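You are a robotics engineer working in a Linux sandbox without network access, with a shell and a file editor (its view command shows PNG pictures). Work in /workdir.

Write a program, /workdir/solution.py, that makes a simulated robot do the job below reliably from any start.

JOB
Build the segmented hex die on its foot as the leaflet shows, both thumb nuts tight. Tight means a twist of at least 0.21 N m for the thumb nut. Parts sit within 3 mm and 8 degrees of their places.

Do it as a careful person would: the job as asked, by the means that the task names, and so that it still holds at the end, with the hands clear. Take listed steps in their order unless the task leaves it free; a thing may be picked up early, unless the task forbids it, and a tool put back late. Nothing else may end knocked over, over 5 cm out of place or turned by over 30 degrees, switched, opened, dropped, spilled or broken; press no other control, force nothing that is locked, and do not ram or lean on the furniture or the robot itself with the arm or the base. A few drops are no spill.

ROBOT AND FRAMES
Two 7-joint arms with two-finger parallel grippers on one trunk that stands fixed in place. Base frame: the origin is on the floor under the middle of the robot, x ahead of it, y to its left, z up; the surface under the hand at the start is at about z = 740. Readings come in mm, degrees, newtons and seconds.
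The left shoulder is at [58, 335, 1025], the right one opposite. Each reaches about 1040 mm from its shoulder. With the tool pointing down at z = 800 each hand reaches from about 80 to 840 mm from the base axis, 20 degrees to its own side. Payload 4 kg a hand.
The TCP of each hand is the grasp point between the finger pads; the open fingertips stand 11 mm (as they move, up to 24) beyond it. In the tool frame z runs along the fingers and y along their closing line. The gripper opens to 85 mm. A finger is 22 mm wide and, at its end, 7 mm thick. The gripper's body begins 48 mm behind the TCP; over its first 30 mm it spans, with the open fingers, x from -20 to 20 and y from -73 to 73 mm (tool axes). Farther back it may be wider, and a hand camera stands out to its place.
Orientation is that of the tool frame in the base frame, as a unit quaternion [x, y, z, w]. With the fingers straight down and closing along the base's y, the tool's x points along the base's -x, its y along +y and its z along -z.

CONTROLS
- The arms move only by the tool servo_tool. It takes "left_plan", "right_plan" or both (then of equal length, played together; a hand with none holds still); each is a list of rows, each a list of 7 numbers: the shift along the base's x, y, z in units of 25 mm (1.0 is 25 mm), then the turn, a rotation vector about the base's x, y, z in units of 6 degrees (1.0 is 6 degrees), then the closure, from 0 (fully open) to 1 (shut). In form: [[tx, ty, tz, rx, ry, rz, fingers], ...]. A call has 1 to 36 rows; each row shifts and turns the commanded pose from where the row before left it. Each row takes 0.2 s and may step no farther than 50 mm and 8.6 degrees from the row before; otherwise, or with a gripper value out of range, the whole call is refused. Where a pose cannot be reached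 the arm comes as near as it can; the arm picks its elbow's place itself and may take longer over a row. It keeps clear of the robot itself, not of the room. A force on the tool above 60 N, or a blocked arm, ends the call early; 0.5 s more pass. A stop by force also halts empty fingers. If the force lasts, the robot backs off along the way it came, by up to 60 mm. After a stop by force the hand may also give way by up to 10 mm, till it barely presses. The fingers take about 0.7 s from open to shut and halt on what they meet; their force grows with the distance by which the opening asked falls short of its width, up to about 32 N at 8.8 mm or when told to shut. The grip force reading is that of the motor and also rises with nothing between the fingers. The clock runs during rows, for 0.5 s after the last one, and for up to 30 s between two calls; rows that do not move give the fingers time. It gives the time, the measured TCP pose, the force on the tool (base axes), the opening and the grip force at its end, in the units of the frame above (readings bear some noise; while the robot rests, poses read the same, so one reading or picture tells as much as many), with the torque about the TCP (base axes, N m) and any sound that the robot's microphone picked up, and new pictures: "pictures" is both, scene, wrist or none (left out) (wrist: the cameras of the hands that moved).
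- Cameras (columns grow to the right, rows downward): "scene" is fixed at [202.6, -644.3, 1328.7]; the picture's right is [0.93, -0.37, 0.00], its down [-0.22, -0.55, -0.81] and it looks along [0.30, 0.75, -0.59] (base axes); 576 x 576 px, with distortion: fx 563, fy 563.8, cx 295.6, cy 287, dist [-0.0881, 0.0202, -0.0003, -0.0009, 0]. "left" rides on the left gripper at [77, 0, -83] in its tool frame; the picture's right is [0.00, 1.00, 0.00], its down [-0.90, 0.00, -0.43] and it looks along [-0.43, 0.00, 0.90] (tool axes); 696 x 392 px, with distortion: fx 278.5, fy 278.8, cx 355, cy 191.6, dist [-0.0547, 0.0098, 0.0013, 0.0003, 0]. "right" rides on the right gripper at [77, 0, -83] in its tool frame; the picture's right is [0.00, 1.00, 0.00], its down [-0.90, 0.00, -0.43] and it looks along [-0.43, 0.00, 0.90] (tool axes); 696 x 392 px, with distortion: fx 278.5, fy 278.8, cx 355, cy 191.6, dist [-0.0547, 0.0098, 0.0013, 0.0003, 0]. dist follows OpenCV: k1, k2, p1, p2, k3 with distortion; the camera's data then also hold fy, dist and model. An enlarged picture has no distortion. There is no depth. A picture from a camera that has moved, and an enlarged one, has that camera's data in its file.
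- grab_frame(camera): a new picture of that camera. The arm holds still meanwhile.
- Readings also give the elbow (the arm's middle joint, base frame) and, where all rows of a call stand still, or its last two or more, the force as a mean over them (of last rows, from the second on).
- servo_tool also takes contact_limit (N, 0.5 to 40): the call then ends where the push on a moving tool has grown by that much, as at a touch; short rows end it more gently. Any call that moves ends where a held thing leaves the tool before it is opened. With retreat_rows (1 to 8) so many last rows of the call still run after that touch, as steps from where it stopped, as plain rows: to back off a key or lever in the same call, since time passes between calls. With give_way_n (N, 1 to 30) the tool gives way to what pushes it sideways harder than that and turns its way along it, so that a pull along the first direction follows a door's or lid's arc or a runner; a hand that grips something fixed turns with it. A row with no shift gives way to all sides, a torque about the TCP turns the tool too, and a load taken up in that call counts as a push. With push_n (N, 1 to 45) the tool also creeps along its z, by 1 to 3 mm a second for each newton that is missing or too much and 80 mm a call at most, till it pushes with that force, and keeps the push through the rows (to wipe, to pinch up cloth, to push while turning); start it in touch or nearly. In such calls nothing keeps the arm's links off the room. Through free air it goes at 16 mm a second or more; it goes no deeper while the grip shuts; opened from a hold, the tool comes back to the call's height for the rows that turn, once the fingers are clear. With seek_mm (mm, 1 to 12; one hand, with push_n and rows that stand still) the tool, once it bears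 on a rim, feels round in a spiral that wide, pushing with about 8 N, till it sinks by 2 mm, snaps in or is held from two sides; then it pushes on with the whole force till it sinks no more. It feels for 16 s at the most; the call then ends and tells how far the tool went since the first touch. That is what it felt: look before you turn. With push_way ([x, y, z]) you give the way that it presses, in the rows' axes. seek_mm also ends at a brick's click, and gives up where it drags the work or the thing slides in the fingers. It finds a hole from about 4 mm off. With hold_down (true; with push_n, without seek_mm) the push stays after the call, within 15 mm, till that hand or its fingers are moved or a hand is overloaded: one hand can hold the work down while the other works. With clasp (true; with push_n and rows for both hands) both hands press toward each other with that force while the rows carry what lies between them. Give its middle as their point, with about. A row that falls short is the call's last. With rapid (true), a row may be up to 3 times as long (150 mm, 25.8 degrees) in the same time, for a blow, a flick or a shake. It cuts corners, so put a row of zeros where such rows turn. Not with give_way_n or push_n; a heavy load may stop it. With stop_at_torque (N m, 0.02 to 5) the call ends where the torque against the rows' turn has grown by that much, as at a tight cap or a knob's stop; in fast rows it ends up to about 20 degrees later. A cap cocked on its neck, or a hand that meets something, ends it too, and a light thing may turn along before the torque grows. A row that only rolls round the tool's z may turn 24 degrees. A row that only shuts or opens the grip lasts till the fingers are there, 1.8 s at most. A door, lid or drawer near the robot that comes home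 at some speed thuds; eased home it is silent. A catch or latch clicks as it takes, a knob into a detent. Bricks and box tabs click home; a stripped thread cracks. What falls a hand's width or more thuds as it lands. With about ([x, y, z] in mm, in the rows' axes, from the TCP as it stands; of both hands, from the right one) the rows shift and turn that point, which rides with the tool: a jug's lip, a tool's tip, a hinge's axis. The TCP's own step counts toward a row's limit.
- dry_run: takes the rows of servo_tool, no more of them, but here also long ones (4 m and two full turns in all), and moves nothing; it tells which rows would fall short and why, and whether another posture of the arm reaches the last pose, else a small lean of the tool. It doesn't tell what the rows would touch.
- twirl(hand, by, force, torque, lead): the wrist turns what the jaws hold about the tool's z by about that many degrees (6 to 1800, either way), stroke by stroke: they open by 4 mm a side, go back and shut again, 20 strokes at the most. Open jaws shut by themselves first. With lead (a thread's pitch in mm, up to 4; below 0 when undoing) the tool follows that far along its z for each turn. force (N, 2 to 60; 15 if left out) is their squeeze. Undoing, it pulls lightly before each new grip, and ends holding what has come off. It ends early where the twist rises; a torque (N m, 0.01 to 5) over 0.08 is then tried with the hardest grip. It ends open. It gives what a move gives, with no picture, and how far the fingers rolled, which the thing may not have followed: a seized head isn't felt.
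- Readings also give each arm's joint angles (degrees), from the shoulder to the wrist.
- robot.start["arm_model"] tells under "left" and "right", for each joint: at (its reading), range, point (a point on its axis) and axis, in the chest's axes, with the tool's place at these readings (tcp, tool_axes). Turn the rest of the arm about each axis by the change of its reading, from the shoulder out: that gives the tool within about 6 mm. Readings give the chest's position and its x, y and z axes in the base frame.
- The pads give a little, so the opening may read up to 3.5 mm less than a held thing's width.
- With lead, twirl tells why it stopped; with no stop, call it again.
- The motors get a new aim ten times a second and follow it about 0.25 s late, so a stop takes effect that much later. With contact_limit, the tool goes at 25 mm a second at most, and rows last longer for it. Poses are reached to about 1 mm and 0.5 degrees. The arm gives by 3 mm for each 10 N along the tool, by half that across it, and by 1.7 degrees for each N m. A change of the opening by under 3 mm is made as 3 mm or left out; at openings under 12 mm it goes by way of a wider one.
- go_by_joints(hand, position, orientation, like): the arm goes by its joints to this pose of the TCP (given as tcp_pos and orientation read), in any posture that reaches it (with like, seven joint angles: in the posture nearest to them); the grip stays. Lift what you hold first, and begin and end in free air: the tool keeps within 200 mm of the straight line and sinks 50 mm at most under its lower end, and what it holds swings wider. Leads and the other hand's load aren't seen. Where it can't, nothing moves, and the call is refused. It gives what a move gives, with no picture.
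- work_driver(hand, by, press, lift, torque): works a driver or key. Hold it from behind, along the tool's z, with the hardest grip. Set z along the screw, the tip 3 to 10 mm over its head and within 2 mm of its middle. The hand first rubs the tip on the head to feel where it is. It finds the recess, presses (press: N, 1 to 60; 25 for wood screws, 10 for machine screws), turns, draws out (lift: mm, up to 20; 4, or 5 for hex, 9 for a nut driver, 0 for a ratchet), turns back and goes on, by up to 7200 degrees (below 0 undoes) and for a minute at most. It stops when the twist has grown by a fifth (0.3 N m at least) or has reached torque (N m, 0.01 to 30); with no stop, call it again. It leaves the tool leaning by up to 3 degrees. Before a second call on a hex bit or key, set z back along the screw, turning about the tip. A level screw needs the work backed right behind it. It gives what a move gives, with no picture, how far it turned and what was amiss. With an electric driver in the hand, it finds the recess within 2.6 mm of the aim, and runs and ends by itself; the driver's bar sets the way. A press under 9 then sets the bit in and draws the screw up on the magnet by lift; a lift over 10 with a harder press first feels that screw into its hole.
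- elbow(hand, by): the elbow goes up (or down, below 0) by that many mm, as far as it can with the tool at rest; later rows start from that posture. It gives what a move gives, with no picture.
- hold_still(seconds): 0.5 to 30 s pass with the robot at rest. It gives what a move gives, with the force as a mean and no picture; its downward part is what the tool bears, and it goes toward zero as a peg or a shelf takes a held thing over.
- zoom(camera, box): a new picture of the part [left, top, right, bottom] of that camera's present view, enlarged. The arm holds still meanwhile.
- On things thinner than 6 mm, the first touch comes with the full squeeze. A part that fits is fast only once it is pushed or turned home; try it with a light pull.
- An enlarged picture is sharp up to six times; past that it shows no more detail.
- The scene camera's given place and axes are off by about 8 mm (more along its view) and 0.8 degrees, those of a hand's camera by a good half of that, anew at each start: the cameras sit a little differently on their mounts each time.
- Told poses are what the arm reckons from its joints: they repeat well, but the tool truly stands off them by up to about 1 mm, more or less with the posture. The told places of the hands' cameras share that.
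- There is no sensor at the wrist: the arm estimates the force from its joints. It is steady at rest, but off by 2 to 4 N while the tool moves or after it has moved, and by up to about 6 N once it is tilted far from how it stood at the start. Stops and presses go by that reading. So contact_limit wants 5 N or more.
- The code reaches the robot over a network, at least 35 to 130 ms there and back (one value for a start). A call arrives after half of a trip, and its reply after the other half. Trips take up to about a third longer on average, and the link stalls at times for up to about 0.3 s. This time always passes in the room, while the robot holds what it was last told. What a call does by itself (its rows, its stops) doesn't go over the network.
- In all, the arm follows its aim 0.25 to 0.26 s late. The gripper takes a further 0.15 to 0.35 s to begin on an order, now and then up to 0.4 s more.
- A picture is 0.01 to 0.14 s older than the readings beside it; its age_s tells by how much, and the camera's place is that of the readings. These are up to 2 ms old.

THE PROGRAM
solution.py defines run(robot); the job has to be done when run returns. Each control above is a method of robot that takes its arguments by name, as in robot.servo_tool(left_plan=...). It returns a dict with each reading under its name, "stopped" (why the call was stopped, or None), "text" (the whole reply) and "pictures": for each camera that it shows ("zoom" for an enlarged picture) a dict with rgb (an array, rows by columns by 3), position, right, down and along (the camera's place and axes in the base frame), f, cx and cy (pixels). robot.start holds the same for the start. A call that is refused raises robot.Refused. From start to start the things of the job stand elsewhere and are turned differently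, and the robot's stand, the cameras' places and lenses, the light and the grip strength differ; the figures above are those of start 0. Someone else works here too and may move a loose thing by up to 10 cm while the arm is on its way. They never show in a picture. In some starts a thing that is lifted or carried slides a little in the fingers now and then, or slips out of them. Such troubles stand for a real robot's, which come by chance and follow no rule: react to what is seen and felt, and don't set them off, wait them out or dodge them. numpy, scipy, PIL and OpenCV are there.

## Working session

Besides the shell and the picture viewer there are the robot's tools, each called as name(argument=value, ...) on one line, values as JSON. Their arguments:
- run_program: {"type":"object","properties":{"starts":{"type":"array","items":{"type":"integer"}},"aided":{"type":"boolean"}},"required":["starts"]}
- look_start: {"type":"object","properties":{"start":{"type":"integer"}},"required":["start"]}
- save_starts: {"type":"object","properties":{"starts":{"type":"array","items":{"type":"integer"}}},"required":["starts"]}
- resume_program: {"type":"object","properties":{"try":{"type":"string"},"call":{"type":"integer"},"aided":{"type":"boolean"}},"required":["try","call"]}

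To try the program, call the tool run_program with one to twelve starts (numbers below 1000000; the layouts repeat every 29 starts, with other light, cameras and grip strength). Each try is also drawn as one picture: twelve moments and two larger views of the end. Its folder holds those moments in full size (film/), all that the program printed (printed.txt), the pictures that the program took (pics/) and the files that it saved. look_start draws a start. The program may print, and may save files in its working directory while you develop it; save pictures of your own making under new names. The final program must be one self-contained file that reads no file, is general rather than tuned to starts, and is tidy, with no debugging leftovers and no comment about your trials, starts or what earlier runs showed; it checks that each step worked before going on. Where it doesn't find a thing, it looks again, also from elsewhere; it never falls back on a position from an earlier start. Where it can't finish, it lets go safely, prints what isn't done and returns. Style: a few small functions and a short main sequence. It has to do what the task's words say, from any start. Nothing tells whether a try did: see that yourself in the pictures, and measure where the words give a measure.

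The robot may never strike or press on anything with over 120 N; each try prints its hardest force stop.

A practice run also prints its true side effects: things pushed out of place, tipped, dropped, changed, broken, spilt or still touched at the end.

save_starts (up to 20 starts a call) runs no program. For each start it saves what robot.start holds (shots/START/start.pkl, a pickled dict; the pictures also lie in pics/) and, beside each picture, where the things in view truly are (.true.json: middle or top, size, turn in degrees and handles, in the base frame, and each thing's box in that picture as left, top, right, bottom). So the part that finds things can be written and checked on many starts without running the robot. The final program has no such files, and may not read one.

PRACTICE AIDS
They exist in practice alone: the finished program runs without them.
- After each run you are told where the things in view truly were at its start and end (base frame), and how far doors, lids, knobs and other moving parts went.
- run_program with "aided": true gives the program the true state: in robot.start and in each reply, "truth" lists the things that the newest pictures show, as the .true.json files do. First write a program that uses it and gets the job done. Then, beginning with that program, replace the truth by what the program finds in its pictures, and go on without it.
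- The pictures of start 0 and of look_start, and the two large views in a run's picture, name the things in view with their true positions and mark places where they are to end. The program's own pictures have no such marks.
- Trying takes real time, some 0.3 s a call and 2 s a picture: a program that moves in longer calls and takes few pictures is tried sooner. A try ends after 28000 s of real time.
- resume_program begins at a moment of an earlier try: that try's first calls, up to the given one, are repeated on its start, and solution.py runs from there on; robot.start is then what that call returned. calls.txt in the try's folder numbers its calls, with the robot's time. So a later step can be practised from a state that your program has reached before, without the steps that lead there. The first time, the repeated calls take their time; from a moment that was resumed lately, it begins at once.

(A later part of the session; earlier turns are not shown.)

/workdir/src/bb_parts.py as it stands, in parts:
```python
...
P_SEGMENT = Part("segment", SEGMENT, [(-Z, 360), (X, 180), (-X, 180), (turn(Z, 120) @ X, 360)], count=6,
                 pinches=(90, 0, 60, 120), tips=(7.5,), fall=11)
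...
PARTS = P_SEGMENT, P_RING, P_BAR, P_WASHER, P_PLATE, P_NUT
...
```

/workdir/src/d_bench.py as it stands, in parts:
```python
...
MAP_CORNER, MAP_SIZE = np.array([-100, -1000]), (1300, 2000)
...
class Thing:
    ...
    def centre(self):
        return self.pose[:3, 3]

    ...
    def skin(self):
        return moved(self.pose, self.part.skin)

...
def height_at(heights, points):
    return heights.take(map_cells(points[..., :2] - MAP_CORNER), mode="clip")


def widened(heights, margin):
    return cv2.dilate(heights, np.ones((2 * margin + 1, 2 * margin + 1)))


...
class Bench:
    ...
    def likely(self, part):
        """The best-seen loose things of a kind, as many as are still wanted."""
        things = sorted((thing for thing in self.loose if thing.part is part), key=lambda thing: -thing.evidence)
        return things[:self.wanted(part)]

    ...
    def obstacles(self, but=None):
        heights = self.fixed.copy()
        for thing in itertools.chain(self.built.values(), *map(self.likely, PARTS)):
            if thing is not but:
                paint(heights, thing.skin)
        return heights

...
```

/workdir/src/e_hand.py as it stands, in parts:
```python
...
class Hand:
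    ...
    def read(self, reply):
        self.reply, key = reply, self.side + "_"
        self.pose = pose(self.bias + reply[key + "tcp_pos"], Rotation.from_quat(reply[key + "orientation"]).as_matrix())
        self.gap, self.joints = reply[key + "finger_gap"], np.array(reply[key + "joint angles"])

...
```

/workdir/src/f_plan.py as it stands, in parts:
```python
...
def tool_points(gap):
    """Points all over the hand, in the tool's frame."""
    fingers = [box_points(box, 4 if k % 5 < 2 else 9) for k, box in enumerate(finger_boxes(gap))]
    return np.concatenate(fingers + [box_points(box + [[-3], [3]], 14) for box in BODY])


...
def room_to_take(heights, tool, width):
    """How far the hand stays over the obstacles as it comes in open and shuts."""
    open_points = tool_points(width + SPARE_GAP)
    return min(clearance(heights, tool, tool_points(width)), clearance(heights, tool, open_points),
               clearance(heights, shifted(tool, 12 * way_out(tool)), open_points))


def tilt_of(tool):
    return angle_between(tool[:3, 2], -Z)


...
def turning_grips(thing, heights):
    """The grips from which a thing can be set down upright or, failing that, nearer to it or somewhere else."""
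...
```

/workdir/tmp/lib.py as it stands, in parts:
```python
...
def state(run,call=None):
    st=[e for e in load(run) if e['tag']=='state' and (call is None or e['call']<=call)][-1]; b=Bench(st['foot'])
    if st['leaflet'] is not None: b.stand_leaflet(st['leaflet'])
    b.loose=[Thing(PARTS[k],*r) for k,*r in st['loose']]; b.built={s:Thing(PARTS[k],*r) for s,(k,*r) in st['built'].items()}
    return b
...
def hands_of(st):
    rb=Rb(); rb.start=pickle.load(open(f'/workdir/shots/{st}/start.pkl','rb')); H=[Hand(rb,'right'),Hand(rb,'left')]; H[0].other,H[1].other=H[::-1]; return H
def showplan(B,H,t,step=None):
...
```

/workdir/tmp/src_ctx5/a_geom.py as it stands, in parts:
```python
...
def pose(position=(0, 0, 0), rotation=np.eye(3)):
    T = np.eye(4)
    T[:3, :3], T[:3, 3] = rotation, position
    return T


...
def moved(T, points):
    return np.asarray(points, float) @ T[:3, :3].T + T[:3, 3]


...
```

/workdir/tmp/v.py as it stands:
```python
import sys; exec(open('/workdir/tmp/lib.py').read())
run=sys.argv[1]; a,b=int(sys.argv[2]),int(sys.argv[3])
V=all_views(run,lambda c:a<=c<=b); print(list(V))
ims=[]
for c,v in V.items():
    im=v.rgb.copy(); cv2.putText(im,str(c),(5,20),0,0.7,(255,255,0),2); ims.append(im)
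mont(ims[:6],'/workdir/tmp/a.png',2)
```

```bash
cd /workdir && grep -v -e "SITS NOT [0-5] segment 0.[0-3]" -e " foot " -e "last look" runs/020_start10/notes.txt | cut -c1-210 | tail -110
```

```text
[443] around [454.92 -89.48 760.88] ((ing 0.68 [350 -62 765] 0) (ent 0.64 [564 -89 759] 90) (ent 0.64 [456 -71 794] 14) (nut 0.72 [569 -28 760] 0))
[443] == step 4 advance clock 1056.40 real 2443 cpu 202
[447] close segment 0.74 [455.78 -70.93 792.54] [-0.24  0.   -0.97] (right 13.35 ([-0. -0. -1.] [-0.24  0.   -0.97]) True)
[454] gripped 23.60 23.70 [ 0.18  0.81 -0.45] 1.00 35.00
[456] load 0.60 [ 0.19 -0.2  -1.05] [ 0.22 -1.86 -0.38] (61.05 52.19 52.01 38.39)
[458] load 0.79 [-0.42 -0.01  0.75] [-0.1   0.13  0.01] (93.82 79.18 71.59 71.98)
[459] landed [-0.03  0.6   0.43] [418.83  30.49 769.88] 13.14 [-0. -0. -1.]
[461] == step 4 advance clock 1105.10 real 2518 cpu 206
[466] close segment 0.71 [418.79  31.53 769.88] [ 0. -0. -1.] (right 0.28 () False)
[472] gripped 13.70 13.60 [-0.09 -0.48 -0.67] 0.00 35.10
[474] load 0.75 [-0.55 -0.19 -0.25] [ 0.02 -0.02 -0.14] (85.52 70.76 71.93 71.94)
[476] load 0.72 [ 0.12  0.03 -0.22] [-0.03  0.01 -0.08] (79.58 30.72 38.61 45.84)
[480] lowered segment [ 0.34  0.08 11.51] tips 27.93
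[483] dropped in 0.00
[489] sits 4 segment 0.71 [-0.88  0.14 -0.25] 0.93
[489] sits 0 segment 0.64 [-0.17 -0.34 -0.21] 0.32
[489] sits 1 segment 0.73 [ 0.62 -0.6  -0.21] 0.84
[489] sits 2 segment 0.65 [-0.59  0.01 -0.29] 0.23
[489] sits 3 segment 0.70 [-0.47 -0.58 -0.06] 0.63
[489] == step 5 advance clock 1150.50 real 2611 cpu 207
[493] close segment 0.78 [563.56 -89.64 758.61] [ 1.   -0.08  0.  ] None
[498] shoved segment [563.56 -89.64 758.61] [-0.5  -0.87  0.  ] [-13.29 -23.72   0.56]
[498] TROUBLE the segment had to be pushed
[498] == step 5 recover clock 1171.30 real 2650 cpu 209
[504] sits 0 segment 0.76 [-0.09 -0.46 -0.1 ] 0.79
[504] sits 1 segment 0.74 [ 0.67 -0.72 -0.13] 0.38
[504] sits 2 segment 0.74 [-0.45 -0.22 -0.28] 0.33
[504] sits 3 segment 0.67 [-0.22 -0.6  -0.12] 0.63
[504] sits 4 segment 0.71 [-0.83  0.05 -0.25] 1.36
[508] around [454.92 -89.48 760.88] ((ing 0.67 [350 -62 765] 0) (ent 0.76 [ 551 -114  759] 90) (nut 0.74 [569 -28 760] 0))
[512] around [ 549.6  -120.95  760.88] ((nut 0.69 [568 -27 759] 7) (ent 0.70 [ 551 -114  759] 90) (bar 0.43 [644 -95 750] 90) (ent 0.45 [ 477 -146  784] 90))
[512] == step 5 advance clock 1213.60 real 2740 cpu 228
[516] close segment 0.80 [ 550.82 -113.7   758.61] [ 1.   -0.08  0.  ] None
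[521] shoved segment [ 550.82 -113.7   758.61] [-0.17  0.98  0.  ] [-4.81 28.46 -4.59]
[521] TROUBLE the segment had to be pushed
[521] == step 5 recover clock 1237.20 real 2785 cpu 229
[527] sits 0 segment 0.72 [-0.23 -0.51 -0.2 ] 0.71
[527] sits 1 segment 0.75 [ 0.53 -0.83 -0.09] 0.68
[527] sits 2 segment 0.73 [-0.67 -0.22 -0.43] 0.63
[527] sits 3 segment 0.72 [ 0.27 -0.82 -0.14] 2.64
[527] sits 4 segment 0.69 [-1.03  0.08 -0.24] 0.87
[531] around [454.92 -89.48 760.88] ((ing 0.69 [349 -62 765] 0) (ent 0.72 [ 553 -111  759] 90) (nut 0.69 [568 -28 760] 0))
[535] around [545.96 -79.26 760.88] ((nut 0.73 [568 -28 760] 0) (ent 0.70 [ 552 -111  759] 90) (bar 0.45 [ 651 -150  746] 90) (ing 0.43 [654  -5 769] 90))
[535] == step 5 advance clock 1281.20 real 2876 cpu 251
[539] close segment 0.71 [ 552.28 -111.18  758.61] [ 1.    0.08 -0.  ] None
[544] shoved segment [ 552.28 -111.18  758.61] [-0.17  0.98  0.  ] [-3.12 27.94  0.29]
[544] TROUBLE the segment had to be pushed
[544] == step 5 recover clock 1305.60 real 2921 cpu 252
[550] sits 0 segment 0.73 [-0.25 -0.48 -0.34] 0.66
[550] sits 1 segment 0.75 [ 0.54 -0.57 -0.16] 0.53
[550] sits 2 segment 0.74 [-0.85 -0.22 -0.57] 1.34
[550] sits 3 segment 0.75 [-0.24 -0.4  -0.24] 0.81
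[550] sits 4 segment 0.68 [-0.98  0.34 -0.34] 1.07
[554] around [454.92 -89.48 760.88] ((ing 0.70 [350 -62 765] 0) (nut 0.71 [568 -28 760] 0) (ent 0.73 [550 -83 759] 90))
[558] around [548.71 -76.19 760.88] ((nut 0.74 [568 -28 760] 0) (ent 0.74 [549 -83 759] 90) (ent 0.44 [646 -83 749] 90))
[558] == step 5 advance clock 1353.60 real 3014 cpu 279
[562] close segment 0.70 [548.76 -82.57 758.61] [1.   0.08 0.  ] None
[567] shoved segment [548.76 -82.57 758.61] [ 0.17 -0.98  0.  ] [  5.94 -26.32  -0.89]
[567] TROUBLE the segment had to be pushed
[567] == step 5 recover clock 1379.20 real 3059 cpu 281
[573] sits 0 segment 0.64 [-0.03 -0.31 -0.78] 0.74
[573] sits 1 segment 0.73 [ 0.78 -0.28 -0.66] 1.27
[573] sits 2 segment 0.70 [-0.42 -0.05 -1.18] 1.21
[573] sits 3 segment 0.72 [ 0.09 -0.33 -1.02] 1.44
[573] sits 4 segment 0.65 [-0.75  0.35 -0.45] 1.40
[577] around [454.92 -89.48 760.88] ((ing 0.69 [349 -62 765] 0) (nut 0.69 [568 -28 760] 0) (ent 0.72 [ 554 -110  759] 90))
[581] around [ 556.12 -114.01  760.88] ((nut 0.75 [568 -28 760] 0) (ent 0.69 [ 554 -110  759] 90) (bar 0.46 [ 651 -150  746] 90) (bar 0.42 [645 -96 750] 82))
[581] == step 5 advance clock 1425.40 real 3148 cpu 305
[585] close segment 0.73 [ 553.65 -110.12  758.61] [ 1.   -0.09  0.  ] None
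[590] shoved segment [ 553.65 -110.12  758.61] [-0.17  0.98  0.  ] [-2.45 28.59 -0.5 ]
[590] TROUBLE the segment had to be pushed
[590] == step 5 recover clock 1449.60 real 3195 cpu 306
[596] sits 0 segment 0.70 [-0.04 -0.18 -0.23] 0.59
[596] sits 1 segment 0.74 [ 0.68 -0.47  0.02] 0.56
[596] sits 2 segment 0.75 [-0.51  0.05 -0.51] 1.08
[596] sits 3 segment 0.73 [ 0.01 -0.18 -0.37] 1.23
[596] sits 4 segment 0.64 [-0.74  0.4  -0.1 ] 0.90
[600] around [454.92 -89.48 760.88] ((ing 0.70 [350 -62 765] 0) (nut 0.70 [568 -28 760] 0) (ent 0.73 [551 -82 759] 90))
[604] around [551.29 -75.56 760.88] ((nut 0.72 [568 -28 760] 0) (ent 0.74 [551 -82 759] 90) (bar 0.45 [ 647 -149  749] 80))
[604] == step 5 advance clock 1495.90 real 3289 cpu 330
[608] close segment 0.72 [551.3  -82.06 758.61] [1.   0.08 0.  ] None
[613] shoved segment [551.3  -82.06 758.61] [-0.17 -0.98  0.  ] [ -3.69 -27.27  -0.69]
[613] TROUBLE the segment had to be pushed
[613] == step 5 recover clock 1520.50 real 3343 cpu 332
[619] sits 0 segment 0.73 [-0.01 -0.25 -0.16] 0.57
[619] sits 1 segment 0.75 [ 0.66 -0.53  0.03] 0.42
[619] sits 2 segment 0.75 [-0.59 -0.05 -0.45] 1.10
[619] sits 3 segment 0.72 [-0.18 -0.4  -0.21] 0.73
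[619] sits 4 segment 0.67 [-0.75  0.3  -0.32] 0.55
[623] around [454.92 -89.48 760.88] ((ing 0.69 [349 -62 765] 0) (nut 0.70 [568 -28 760] 0) (ent 0.72 [ 547 -110  759] 90))
[627] around [ 546.49 -115.93  760.88] ((nut 0.74 [568 -28 760] 0) (ent 0.69 [ 547 -110  759] 90) (bar 0.45 [ 646 -124  749] 82))
[627] == step 5 advance clock 1567.10 real 3448 cpu 357
[631] close segment 0.73 [ 546.65 -110.41  758.61] [ 1.   -0.08 -0.  ] (right 15.63 ([-0. -0. -1.] [1.   0.08 0.  ]) True)
[638] gripped 23.60 23.70 [ 0.36  0.11 -0.37] 25.00 34.80
[640] load 0.81 [-0.61 -0.47  0.07] [-3.43 -0.05  1.57] (129.87 117.09 117.68 116.64)
[642] load 0.82 [ 0.43  0.06 -0.51] [-0.55  0.5   0.11] (132.09 114.82 108.45 107.75)
[643] landed [ 0.73 -0.47 -0.57] [562.92 -89.4  769.88] 65.05 [-0. -0. -1.]
[645] == step 5 advance clock 1607.70 real 3526 cpu 359
[652] close segment 0.60 [562.56 -89.12 769.88] [-0. -0. -1.] (right 0.51 () False)
[658] gripped 13.70 13.60 [-0.41 -0.1  -0.57] 0.00 35.10
[660] load 0.78 [-0.5  -0.16 -0.64] [ 0.04 -0.11 -0.19] (90.87 47.46 71.53 77.16)
[662] FORCED DROP segment transit [14.68 -5.22 88.12]
[663] TROUBLE forced drop of segment
[663] == step 5 recover clock 1637.50 real 3579 cpu 360
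[669] sits 1 segment 0.76 [ 0.74 -0.65 -0.77] 0.43
[669] sits 2 segment 0.45 [-0.01  0.26  0.16] 4.66
[669] sits 3 segment 0.49 [ 0.   -0.77 -0.9 ] 1.07
[669] sits 4 segment 0.62 [-0.54  0.95 -0.96] 2.33
[673] around [454.92 -89.48 760.88] ((ing 0.68 [350 -62 765] 0) (ent 0.71 [448 -95 809] 90) (nut 0.68 [568 -28 760] 0))
[673] == step 0 advance clock 1659.50 real 3637 cpu 381
```

```bash
cd /workdir && cat > tmp/t15.py <<'EOF'
exec(open('tmp/lib.py').read())
run='020_start10'; H=hands_of(10)
for call in (504,535,558,627):
    B=state(run,call+1 if call!=504 else 489); th=B.likely(P_SEGMENT)[0]; print(call,th.centre,th.pose[:3,:3].round(2).tolist(),B.ground[tuple((th.centre[:2]-MAP_CORNER).astype(int))],th.skin[:,2].min())
    heights=widened(B.obstacles(but=th),2); mv=turning_grips(th,heights); print(len(mv),[(round(m.cost,1),round(tilt_of(m.T@m.G)),m.width) for m in mv[:8]])
    mv=turning_grips(th,np.full(MAP_SIZE,B.foot[2,3]-24,np.float32)); print(len(mv),[(round(m.cost,1),round(tilt_of(m.T@m.G)),m.width) for m in mv[:8]])
    showplan(B,H,th,5)
print(B.leaflet[:3,3],[float(height_at(B.fixed,np.array([x,-90.,0]))) for x in range(540,700,10)])
EOF
python tmp/t15.py; python tmp/v.py 020_start10 490 512
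```

```text
504 [563.59 -89.38 758.61] [[-0.04, -0.49, 0.87], [0.08, 0.87, 0.49], [-1.0, 0.09, 0.0]] 751.88324 751.8832397460938
0 []
108 [(np.float64(4.5), 20, 23.7), (np.float64(4.5), 20, 23.7), (np.float64(4.6), 25, 23.7), (np.float64(4.6), 25, 23.7), (np.float64(4.6), 20, 23.7), (np.float64(4.6), 20, 23.7), (np.float64(4.7), 25, 23.7), (np.float64(4.7), 25, 23.7)]
   NO PLAN segment [563.59 -89.38 758.61] [-1.    0.09  0.  ] 0.5s
535 [ 552.42 -111.25  758.61] [[0.04, -0.49, 0.87], [-0.07, 0.87, 0.5], [-1.0, -0.08, 0.0]] 751.88324 751.8832397460938
0 []
108 [(np.float64(4.5), 20, 23.7), (np.float64(4.5), 20, 23.7), (np.float64(4.6), 25, 23.7), (np.float64(4.6), 25, 23.7), (np.float64(4.6), 20, 23.7), (np.float64(4.6), 20, 23.7), (np.float64(4.7), 25, 23.7), (np.float64(4.7), 25, 23.7)]
   NO PLAN segment [ 552.42 -111.25  758.61] [-1.   -0.08  0.  ] 0.6s
558 [548.72 -82.68 758.61] [[0.04, -0.49, 0.87], [-0.07, 0.87, 0.49], [-1.0, -0.08, 0.0]] 751.88324 751.8832397460938
0 []
108 [(np.float64(4.5), 20, 23.7), (np.float64(4.5), 20, 23.7), (np.float64(4.6), 25, 23.7), (np.float64(4.6), 25, 23.7), (np.float64(4.6), 20, 23.7), (np.float64(4.6), 20, 23.7), (np.float64(4.7), 25, 23.7), (np.float64(4.7), 25, 23.7)]
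   NO PLAN segment [548.72 -82.68 758.61] [-1.   -0.08  0.  ] 0.6s
627 [ 546.63 -110.13  758.61] [[-0.04, -0.49, 0.87], [0.08, 0.87, 0.49], [-1.0, 0.09, -0.0]] 751.88324 751.8832397460938
1 [(np.float64(4.9), 25, 23.7)]
108 [(np.float64(4.5), 20, 23.7), (np.float64(4.5), 20, 23.7), (np.float64(4.6), 25, 23.7), (np.float64(4.6), 25, 23.7), (np.float64(4.6), 20, 23.7), (np.float64(4.6), 20, 23.7), (np.float64(4.7), 25, 23.7), (np.float64(4.7), 25, 23.7)]
   segment [ 91.71 -20.64 -17.27] down[ 1.   -0.09  0.  ] right cost 16.2 tilt 25 cz 0.00 w 23.7 -> down [-0. -0. -1.] land [108.05 -79.97   0.28] axis [ 0.    0.91 -0.42] tip [ 1.58 -0.   -3.8 ] path 27 zmax 97 1.1s
[703.89 -16.84 874.85] [751.8832397460938, 751.8832397460938, 751.8832397460938, 751.8832397460938, 751.8832397460938, 739.8832397460938, 739.8832397460938, 739.8832397460938, 739.8832397460938, 739.8832397460938, 757.608154296875, 774.8906860351562, 792.1732177734375, 809.455810546875, 826.7383422851562, 844.0208740234375]
[491, 493, 502, 504, 506, 508, 510, 512]
```

View /workdir/tmp/a.png

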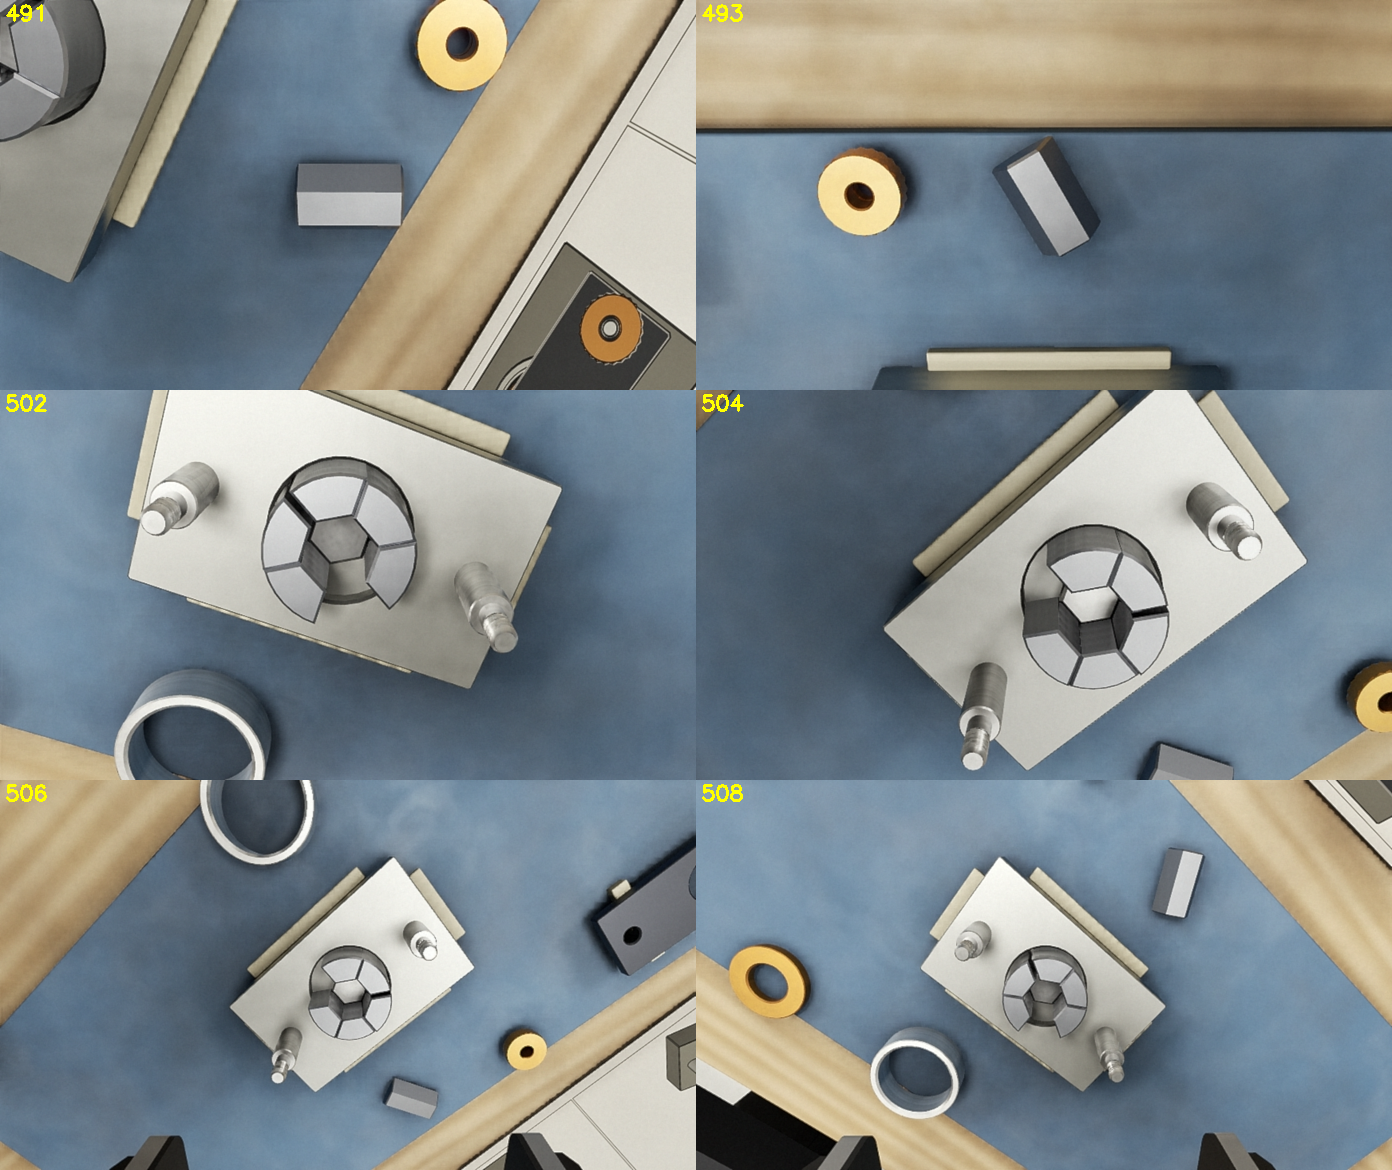

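```bash
cd /workdir && cat > tmp/t15.py <<'EOF'
exec(open('tmp/lib.py').read())
run='020_start10'; H=hands_of(10)
B=state(run,489); th=B.likely(P_SEGMENT)[0]
heights=widened(B.obstacles(but=th),2)
mv=turning_grips(th,np.full(MAP_SIZE,B.foot[2,3]-24,np.float32))
print(sorted(set(round(tilt_of(m.T@m.G)) for m in mv)))
for m in mv[:40:3]:
    tool=m.T@m.G; pts=tool_points(m.width+8); P=moved(tool,pts); d=P[:,2]-height_at(heights,P); k=d.argmin(); print(round(m.cost,2),tool[:3,2],'%.2f'%d[k],pts[k],P[k],room_to_take(heights,tool,m.width),m.downs[0])
print([(t.part.name,t.centre) for p in PARTS for t in B.likely(p)])
EOF
python tmp/t15.py
```

```text
[20, 25, 30, 35, 40, 45, 50]
4.48 [-0.3  -0.17 -0.94] -50.97 [104.  27. -79.] [698.78 -43.47 817.24] -50.974792520017786 [-0. -0. -1.]
4.57 [ 0.37  0.21 -0.91] -24.15 [ 91.17  13.5  -79.  ] [ 449.16 -138.99  811.74] -24.147867832401175 [-0. -0. -1.]
4.68 [-0.37 -0.21 -0.91] -61.90 [104.  27. -79.] [698.71 -43.51 806.31] -61.90472081119606 [-0. -0. -1.]
4.7 [ 0.37  0.21 -0.91] -18.72 [ 78.33  13.5  -79.  ] [ 452.92 -136.85  817.16] -18.72426680672868 [-0. -0. -1.]
4.77 [-0.43 -0.25 -0.87] -74.97 [104.  27. -79.] [699.91 -42.83 794.97] -74.9732882365206 [-0. -0. -1.]
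4.79 [ 0.43  0.25 -0.87] -28.08 [ 78.33  13.5  -79.  ] [ 455.43 -135.42  807.8 ] -28.078492500845982 [-0. -0. -1.]
4.88 [-0.43 -0.25 -0.87] -83.61 [104.  27. -79.] [703.82 -40.6  794.97] -83.61458462323935 [-0. -0. -1.]
4.91 [ 0.37  0.21 -0.91] -24.15 [ 91.17  13.5  -79.  ] [ 450.63 -138.15  811.74] -24.147867832401175 [-0. -0. -1.]
4.92 [ 0.43  0.25 -0.87] -28.08 [ 78.33  13.5  -79.  ] [ 451.52 -137.65  807.8 ] -28.078492500845982 [-0. -0. -1.]
4.96 [-0.37 -0.21 -0.91] -58.45 [104.  27. -79.] [697.24 -44.35 806.31] -58.44817784244606 [-0. -0. -1.]
5.0 [-0.67 -0.38 -0.64] -113.21 [ -46.    -46.   -223.57] [773.44 -22.83 884.62] -113.21149807941333 [-0. -0. -1.]
5.09 [-0.67 -0.38 -0.64] -109.95 [ -46.    -46.   -236.71] [778.27 -20.07 893.07] -109.94824680522936 [-0. -0. -1.]
5.13 [-0.56 -0.32 -0.77] -114.58 [ 104.   27. -128.] [729.9  -25.75 808.94] -114.57734364672228 [-0. -0. -1.]
5.14 [ 0.56  0.32 -0.77] -47.98 [ 78.33  13.5  -79.  ] [ 452.33 -137.19  787.91] -47.97791590754821 [-0. -0. -1.]
[('segment', array([563.59, -89.38, 758.61])), ('stress ring', array([349.9 , -62.33, 764.88])), ('hex bar', array([ 328.08, -325.21,  781.88])), ('washer', array([339.06,  46.47, 756.38])), ('clamp plate', array([542.92, 110.49, 765.66])), ('thumb nut', array([359.34, 168.96, 759.88])), ('thumb nut', array([568.83, -28.25, 759.88]))]
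```

```bash
cd /workdir && grep -c "turned in" runs/020_start*/notes.txt; grep -B7 -A8 "turned in" runs/020_start{8,9,7}/notes.txt -h | grep -v -e "SITS NOT" -e "sits" | cut -c1-200 | head -90
```

```text
runs/020_start1/notes.txt:0
runs/020_start10/notes.txt:0
runs/020_start11/notes.txt:1
runs/020_start12/notes.txt:0
runs/020_start13/notes.txt:0
runs/020_start17/notes.txt:0
runs/020_start2/notes.txt:0
runs/020_start3/notes.txt:0
runs/020_start4/notes.txt:0
runs/020_start7/notes.txt:1
runs/020_start8/notes.txt:1
runs/020_start9/notes.txt:1
[254] == step 4 advance clock 544.60 real 1297 cpu 94
[258] close segment 0.72 [ 466.04 -181.84  759.08] [-1.    0.03 -0.  ] None
[262] close segment 0.63 [ 609.14 -242.35  746.81] [ 1.   -0.08 -0.  ] (right 15.13 ([-0. -0. -1.] [1.   0.08 0.  ]) True)
[265] last look (94.26 0.69) [-0.42 -0.02 -0.03]
[269] gripped 23.60 23.70 [ 0.36  0.48 -0.38] 20.00 36.90
[271] load 0.49 [ 0.92 -1.77  1.63] [-21.36  -1.23   7.5 ] (-16.85 44.37 44.29 -0.10)
[273] load 0.78 [-0.11 -0.6   0.86] [4.1  1.97 1.19] (107.95 91.11 91.36 91.53)
[273] TROUBLE the segment has turned in the fingers
[273] == step 4 recover clock 581.40 real 1373 cpu 97
[274] load 0.84 [ 0.04 -0.12 -0.07] [ 0.99 -0.03  0.07] (119.94 102.39 102.33 102.28)
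[276] load 0.84 [0.08 0.07 0.43] [-1.57 -0.01  0.02] (119.95 60.08 63.01 60.50)
[277] landed [0.31 0.3  1.13] [ 545.14 -348.69  770.08] 69.45 [-0. -0. -1.]
[285] around [ 565.78 -287.52  761.08] ((bar 0.59 [ 543 -190  782] 0) (bar 0.51 [ 646 -241  751] 90) (ent 0.67 [ 545 -348  770] 0) (bar 0.44 [ 645 -296  751] 90) (ent 0.71 [ 466 -182  759] 90) (nut 0.
[285] == step 4 advance clock 600.40 real 1420 cpu 101
[289] close segment 0.55 [ 545.38 -347.67  770.08] [ 0.  0. -1.] (right 0.19 () False)
[292] last look (84.54 0.73) [-0.06  0.08  0.04]
--
[335] == step 4 advance clock 754.30 real 1820 cpu 145
[339] close segment 0.71 [ 456.61 -158.38  758.51] [ 1.   -0.08 -0.  ] (right 14.74 ([-0. -0. -1.] [1.   0.08 0.  ]) True)
[342] last look (110.70 0.77) [0.24 0.23 0.03]
[346] gripped 22.40 23.70 [-0.4   0.47  1.02] 20.00 34.80
[348] load 0.44 [-3.05 -0.98  5.23] [-20.17   0.9    6.06] (-24.04 28.51 32.17 27.03)
[350] load 0.74 [ 2.78 -0.65 -4.59] [ 3.23 -0.05  0.28] (94.59 43.91 82.15 43.60)
[350] TROUBLE the segment has turned in the fingers
[350] == step 4 recover clock 782.90 real 1891 cpu 147
[351] load 0.79 [ 0.18 -0.08 -0.25] [ 0.9   0.07 -0.04] (104.08 92.46 91.71 65.09)
[353] load 0.84 [-0.54 -0.06  0.65] [ 0.24 -0.2  -0.02] (115.28 82.13 99.54 81.38)
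[354] landed [ 0.73 -0.55 -0.04] [ 440.68 -219.95  769.78] 69.28 [-0. -0. -1.]
--
[534] around [ 472.75 -179.99  761.78] ((ent 0.72 [ 520 -126  760] 90) (ent 0.68 [ 459 -159  761] 90) (bar 0.78 [350 -73 785] 0) (her 0.45 [ 453 -114  784] 90))
[534] == step 3 advance clock 1269.70 real 2935 cpu 258
[538] close segment 0.69 [ 520.38 -125.73  759.51] [ 1.   -0.08  0.  ] (right 14.96 ([-0. -0. -1.] [ 1.   -0.08  0.  ]) True)
[541] last look (129.31 0.86) [-0.05  0.25  0.16]
[545] gripped 22.00 23.70 [1.18 0.31 1.72] 20.00 38.50
[547] load 0.48 [ 0.02  1.94 -0.21] [21.45 -1.29 -8.56] (-29.09 39.57 40.81 38.72)
[549] load 0.78 [-0.18  0.83  0.93] [-3.75  1.69 -1.25] (109.38 92.92 92.87 30.89)
[549] TROUBLE the segment has turned in the fingers
[549] == step 3 recover clock 1311.90 real 3010 cpu 261
[550] load 0.81 [ 0.    0.06 -0.04] [-0.86  0.01  0.01] (115.45 99.35 9.82 11.84)
[552] load 0.83 [ 0.07  0.02 -0.11] [0.01 0.03 0.01] (119.36 2.11 102.66 4.35)
[553] landed [-0.25 -0.07 -0.2 ] [ 508.85 -220.43  770.78] 69.63 [-0. -0. -1.]
```

```bash
cd /workdir && for s in 7 9 11 13 10; do echo "== $s"; grep -e TROUBLE -e gone -e survey runs/020_start$s/notes.txt | grep -v forced | cut -c1-90; done
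```

```text
== 7
[64] survey ((ate 0.57 [543 159 766]) (ing 0.54 [329 123 766]) (her 0.65 [468 117 757]) (n
[75] TROUBLE the segment has left the fingers
[123] TROUBLE the segment is no longer where it was
[236] TROUBLE the segment does not sit in its place
[291] TROUBLE the segment is no longer where it was
[311] TROUBLE the segment had to be pushed
[520] TROUBLE the segment has left the fingers
[549] TROUBLE the segment has turned in the fingers
== 9
[64] survey ((ate 0.63 [493 161 765]) (ing 0.65 [300  45 765]) (her 0.77 [397 216 756]) (b
[350] TROUBLE the segment has turned in the fingers
[542] TROUBLE the stress ring is no longer where it was
== 11
[60] survey ((ate 0.63 [642 262 767]) (ing 0.67 [435 130 766]) (her 0.79 [553 201 759]) (n
[263] TROUBLE the segment had to be pushed
[333] TROUBLE the segment had to be pushed
[453] TROUBLE the segment has turned in the fingers
== 13
[64] survey ((ate 0.57 [542 161 765]) (ing 0.58 [379  96 765]) (her 0.70 [451 134 757]) (n
[667] survey ((nut 0.69 [ 564 -208  760]) (nut 0.65 [333 -19 760]) (bar 0.49 [665 -54 750]
[690] survey ((nut 0.62 [ 564 -208  762]) (nut 0.54 [332 -20 760]) (bar 0.44 [664 -53 751]
[698] gone clamp plate [504.14  15.23 779.62]
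[702] TROUBLE no clamp plate is to be seen
== 10
[64] survey ((ate 0.66 [543 110 766]) (ing 0.68 [350 -62 765]) (her 0.69 [339  46 756]) (n
[99] TROUBLE the segment had to be pushed
[223] TROUBLE the segment has left the fingers
[392] TROUBLE the segment is no longer where it was
[498] TROUBLE the segment had to be pushed
[521] TROUBLE the segment had to be pushed
[544] TROUBLE the segment had to be pushed
[567] TROUBLE the segment had to be pushed
[590] TROUBLE the segment had to be pushed
[613] TROUBLE the segment had to be pushed
```

```bash
cd /workdir && awk -F'[][]' '($2>=215 && $2<=335) || ($2>=505 && $2<=535)' runs/020_start7/notes.txt | grep -v -e "SITS NOT . segment 0.[0-3]" -e " foot " -e "] sits" | cut -c1-250; echo; awk -F'[][]' '($2>=375 && $2<=415)' runs/020_start10/notes.txt | grep -v -e "SITS NOT . segment 0.[0-3]" -e " foot " -e "] sits" | cut -c1-250
```

```text
[216] last look (70.54 0.65) [ 0.01 -0.05  0.13]
[219] gripped 13.70 13.60 [-0.27 -0.24  0.03] 0.00 38.40
[221] load 0.78 [-0.48  0.09 -0.17] [-0.33 -0.35  0.21] (94.62 82.06 79.57 82.03)
[223] load 0.76 [-0.19  0.02  0.45] [ 0.02 -2.02  0.09] (90.18 -1.77 78.91 2.43)
[225] load 0.75 [-0.1  -0.01  0.2 ] [ 0.04  0.04 -0.04] (88.59 76.76 76.27 75.87)
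[229] lowered segment [ 0.06 -0.81 -0.01] tips 18.03
[236] SITS NOT 1 segment 0.63 [ 1.27 -2.32 -0.06] 0.57
[236] TROUBLE the segment does not sit in its place
[236] == step 1 recover clock 595.30 real 1417 cpu 137
[240] == step 2 advance clock 604.10 real 1437 cpu 137
[244] close segment 0.60 [596.74 -45.14 758.78] [-0.  0. -1.] (right 0.46 () False)
[247] last look (86.30 0.74) [-0.06  0.19  0.17]
[250] gripped 13.70 13.60 [-0.03 -0.06 -0.17] 0.00 38.80
[252] load 0.79 [-0.07  0.11 -1.2 ] [-0.38 -0.39 -0.31] (94.86 81.19 47.88 81.64)
[254] FORCED DROP segment over [-15.82   8.15  82.92]
[255] TROUBLE forced drop of segment
[255] == step 2 recover clock 630.40 real 1495 cpu 138
[261] SITS NOT 1 segment 0.63 [ 1.8  -2.56  0.47] 3.08
[265] around [455.12 -40.35 761.78] ((ent 0.67 [ 488 -152  760] 90) (ent 0.73 [367   8 760] 90) (bar 0.67 [349 -73 783] 0) (ent 0.49 [457 -22 786] 79) (ent 0.55 [472 -34 787] 0))
[265] == step 1 advance clock 651.20 real 1563 cpu 156
[269] close segment 0.58 [471.82 -34.3  787.08] [ 0. -0. -1.] (right 12.80 ([-0. -0. -1.] [ 0. -0. -1.]) True)
[272] last look (45.22 0.56) [-0.25  0.35  0.09]
[276] gripped 13.70 13.60 [ 0.21 -0.32 -5.78] 20.00 39.30
[278] load 0.76 [-0.61  0.06  0.29] [-0.25 -0.08  0.34] (81.31 46.77 47.23 43.78)
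[280] load 0.78 [-0.05  0.07 -0.07] [-0.31 -0.17 -0.06] (83.58 68.07 31.29 36.82)
[281] landed [-0.18  0.56  0.02] [563.06 -80.52 770.78] 20.08 [-0. -0. -1.]
[283] == step 1 advance clock 698.30 real 1666 cpu 159
[288] close segment 0.42 [456.23 -19.92 785.03] [-0.55  0.82  0.14] (right 18.66 ([-0. -0. -1.] [-0.55 -0.82 -0.14]) False)
[291] last look (1.32 0.26) [ 0.41 -1.06  0.03]
[291] TROUBLE the segment is no longer where it was
[291] == step 1 recover clock 714.90 real 1703 cpu 161
[302] around [455.12 -40.35 761.78] ((bar 0.70 [349 -73 783] 0) (ent 0.73 [367   8 760] 90) (ent 0.66 [ 488 -151  760] 90) (ent 0.68 [457 -21 785] 82) (ent 0.44 [561 -82 770] 6))
[302] == step 1 advance clock 737.20 real 1772 cpu 180
[306] close segment 0.75 [456.81 -21.24 784.13] [-0.72 -0.67 -0.17] None
[311] shoved segment [456.81 -21.24 784.13] [-0.17 -0.98  0.  ] [ -2.97 -23.12  -6.1 ]
[311] TROUBLE the segment had to be pushed
[311] == step 1 recover clock 774.70 real 1858 cpu 181
[321] around [455.12 -40.35 761.78] ((bar 0.69 [350 -72 785] 0) (ent 0.66 [ 488 -151  760] 90) (ent 0.74 [367   7 760] 90) (ent 0.64 [455 -34 786] 90) (ent 0.58 [563 -81 771] 0) (ent 0.53 [454 -62 791] 14))
[321] == step 0 advance clock 795.20 real 1923 cpu 199
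[325] close segment 0.67 [455.01 -34.01 783.61] [-1.  0.  0.] (right 16.10 ([-1.  0.  0.] [-1.  0.  0.]) False)
[329] last look (81.79 0.70) [0.28 0.54 0.23]
[332] gripped 23.80 23.70 [ 0.1   0.61 -0.36] 10.00 38.60
[334] load 0.67 [-0.19 -0.   -0.51] [-0.77 -0.28 -0.47] (67.59 57.51 57.59 31.40)
[505] landed [ 0.22 -0.22  0.64] [ 472.91 -180.38  770.78] 65.15 [-0. -0. -1.]
[507] == step 3 advance clock 1194.70 real 2788 cpu 236
[513] close segment 0.66 [ 472.26 -179.97  770.78] [-0.  0. -1.] (right 1.24 () False)
[516] last look (94.10 0.79) [ 0.61 -0.14  0.13]
[519] gripped 13.70 13.60 [ 0.1   0.37 -0.57] 0.00 39.40
[520] TROUBLE the segment has left the fingers
[520] == step 3 recover clock 1224.30 real 2841 cpu 237
[530] around [455.12 -40.35 761.78] ((ent 0.74 [ 520 -125  760] 90) (bar 0.68 [350 -72 785] 0) (ent 0.72 [367   8 760] 90))
[534] around [ 472.75 -179.99  761.78] ((ent 0.72 [ 520 -126  760] 90) (ent 0.68 [ 459 -159  761] 90) (bar 0.78 [350 -73 785] 0) (her 0.45 [ 453 -114  784] 90))
[534] == step 3 advance clock 1269.70 real 2935 cpu 258

[375] dropped in 0.00
[381] == step 4 advance clock 927.30 real 2157 cpu 175
[385] close segment 0.70 [563.4  -89.52 758.61] [ 1.   -0.09 -0.  ] None
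[389] close segment 0.80 [ 295.39 -151.32  746.71] [-1.    0.01 -0.  ] (right 12.59 ([-0. -0. -1.] [-1.   -0.01  0.  ]) False)
[392] last look (-36.75 0.04) [-2.03 -0.3   0.07]
[392] TROUBLE the segment is no longer where it was
[392] == step 4 recover clock 955.10 real 2219 cpu 178
[399] around [ 290.67 -150.58  760.88] ((ing 0.70 [350 -62 765] 0) (ent 0.68 [ 285 -210  747] 90))
[399] == step 4 advance clock 968.00 real 2247 cpu 181
[403] close segment 0.70 [ 285.3  -210.04  746.91] [-1.    0.04 -0.  ] (right 12.49 ([-0. -0. -1.] [-1.   -0.04  0.  ]) False)
[406] last look (71.72 0.67) [-0.16  0.02  0.  ]
[409] gripped 23.60 23.70 [ 0.02 -0.25 -0.05] 30.00 34.40
[411] load 0.70 [ 0.31 -0.01 -1.27] [ 0.29 -0.06  0.06] (78.14 35.64 68.60 35.72)
[413] load 0.83 [-0.83 -0.11  1.19] [-0.23  0.06 -0.01] (99.76 86.89 67.94 68.35)
[414] landed [-0.28  0.12  1.25] [ 346.98 -169.56  769.88] 60.06 [-0. -0. -1.]
```

```bash
cd /workdir && grep " foot " runs/020_start7/notes.txt | cut -c1-100; awk -F'[][]' '($2>=229 && $2<=261)' runs/020_start7/notes.txt | grep -i sits| cut -c1-100; python tmp/v.py 020_start7 232 262
```

```text
[168] foot [ 0.5  -0.36  0.12] 0.15 (609.16 0.64)
[223] foot [0.28 0.25 0.05] 0.07 (449.99 0.63)
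[225] foot [ 0.11 -0.7   0.04] 0.16 (471.26 0.64)
[373] foot [ 0.45 -0.69  0.1 ] 0.15 (618.02 0.65)
[399] foot [ 0.69 -0.84  0.02] 0.13 (488.47 0.67)
[425] foot [ 0.41 -1.01 -0.04] 0.14 (425.51 0.63)
[587] foot [-0.17 -0.74  0.02] 0.21 (350.36 0.64)
[678] foot [ 1.34 -0.26 -0.02] 0.45 (454.28 0.59)
[236] SITS NOT 1 segment 0.63 [ 1.27 -2.32 -0.06] 0.57
[236] sits 0 segment 0.69 [ 1.23 -0.62  0.05] 0.34
[236] SITS NOT 2 segment 0.10 [0.98 0.26 2.39] 3.05
[236] SITS NOT 3 segment 0.21 [ 0.31 -0.92  0.56] 4.64
[236] SITS NOT 4 segment 0.16 [ 1.42 -2.37 -1.37] 3.45
[236] SITS NOT 5 segment 0.05 [-0.18 -2.04  0.59] 5.02
[240] sits 1 segment 0.62 [ 1.38 -1.98  0.63] 0.84
[240] sits 0 segment 0.69 [ 1.32 -0.28  0.79] 0.30
[240] SITS NOT 2 segment 0.11 [1.05 0.94 2.11] 2.86
[240] SITS NOT 3 segment 0.23 [ 0.48 -0.53  0.81] 4.85
[240] SITS NOT 4 segment 0.07 [-0.51 -1.81 -1.23] 4.54
[240] SITS NOT 5 segment 0.05 [-0.48 -2.06 -1.02] 7.28
[261] SITS NOT 2 segment 0.18 [-0.45 -0.28  6.27] 3.20
[261] sits 0 segment 0.69 [ 1.13 -0.61  0.48] 0.57
[261] SITS NOT 1 segment 0.63 [ 1.8  -2.56  0.47] 3.08
[261] SITS NOT 3 segment 0.33 [ 0.62 -1.81  0.48] 2.64
[261] SITS NOT 4 segment 0.11 [-3.01 -1.63  0.66] 2.50
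[261] SITS NOT 5 segment 0.14 [ 0.61 -1.24  1.99] 2.94
[234, 236, 238, 240, 242, 244, 247, 252, 259, 261]
```

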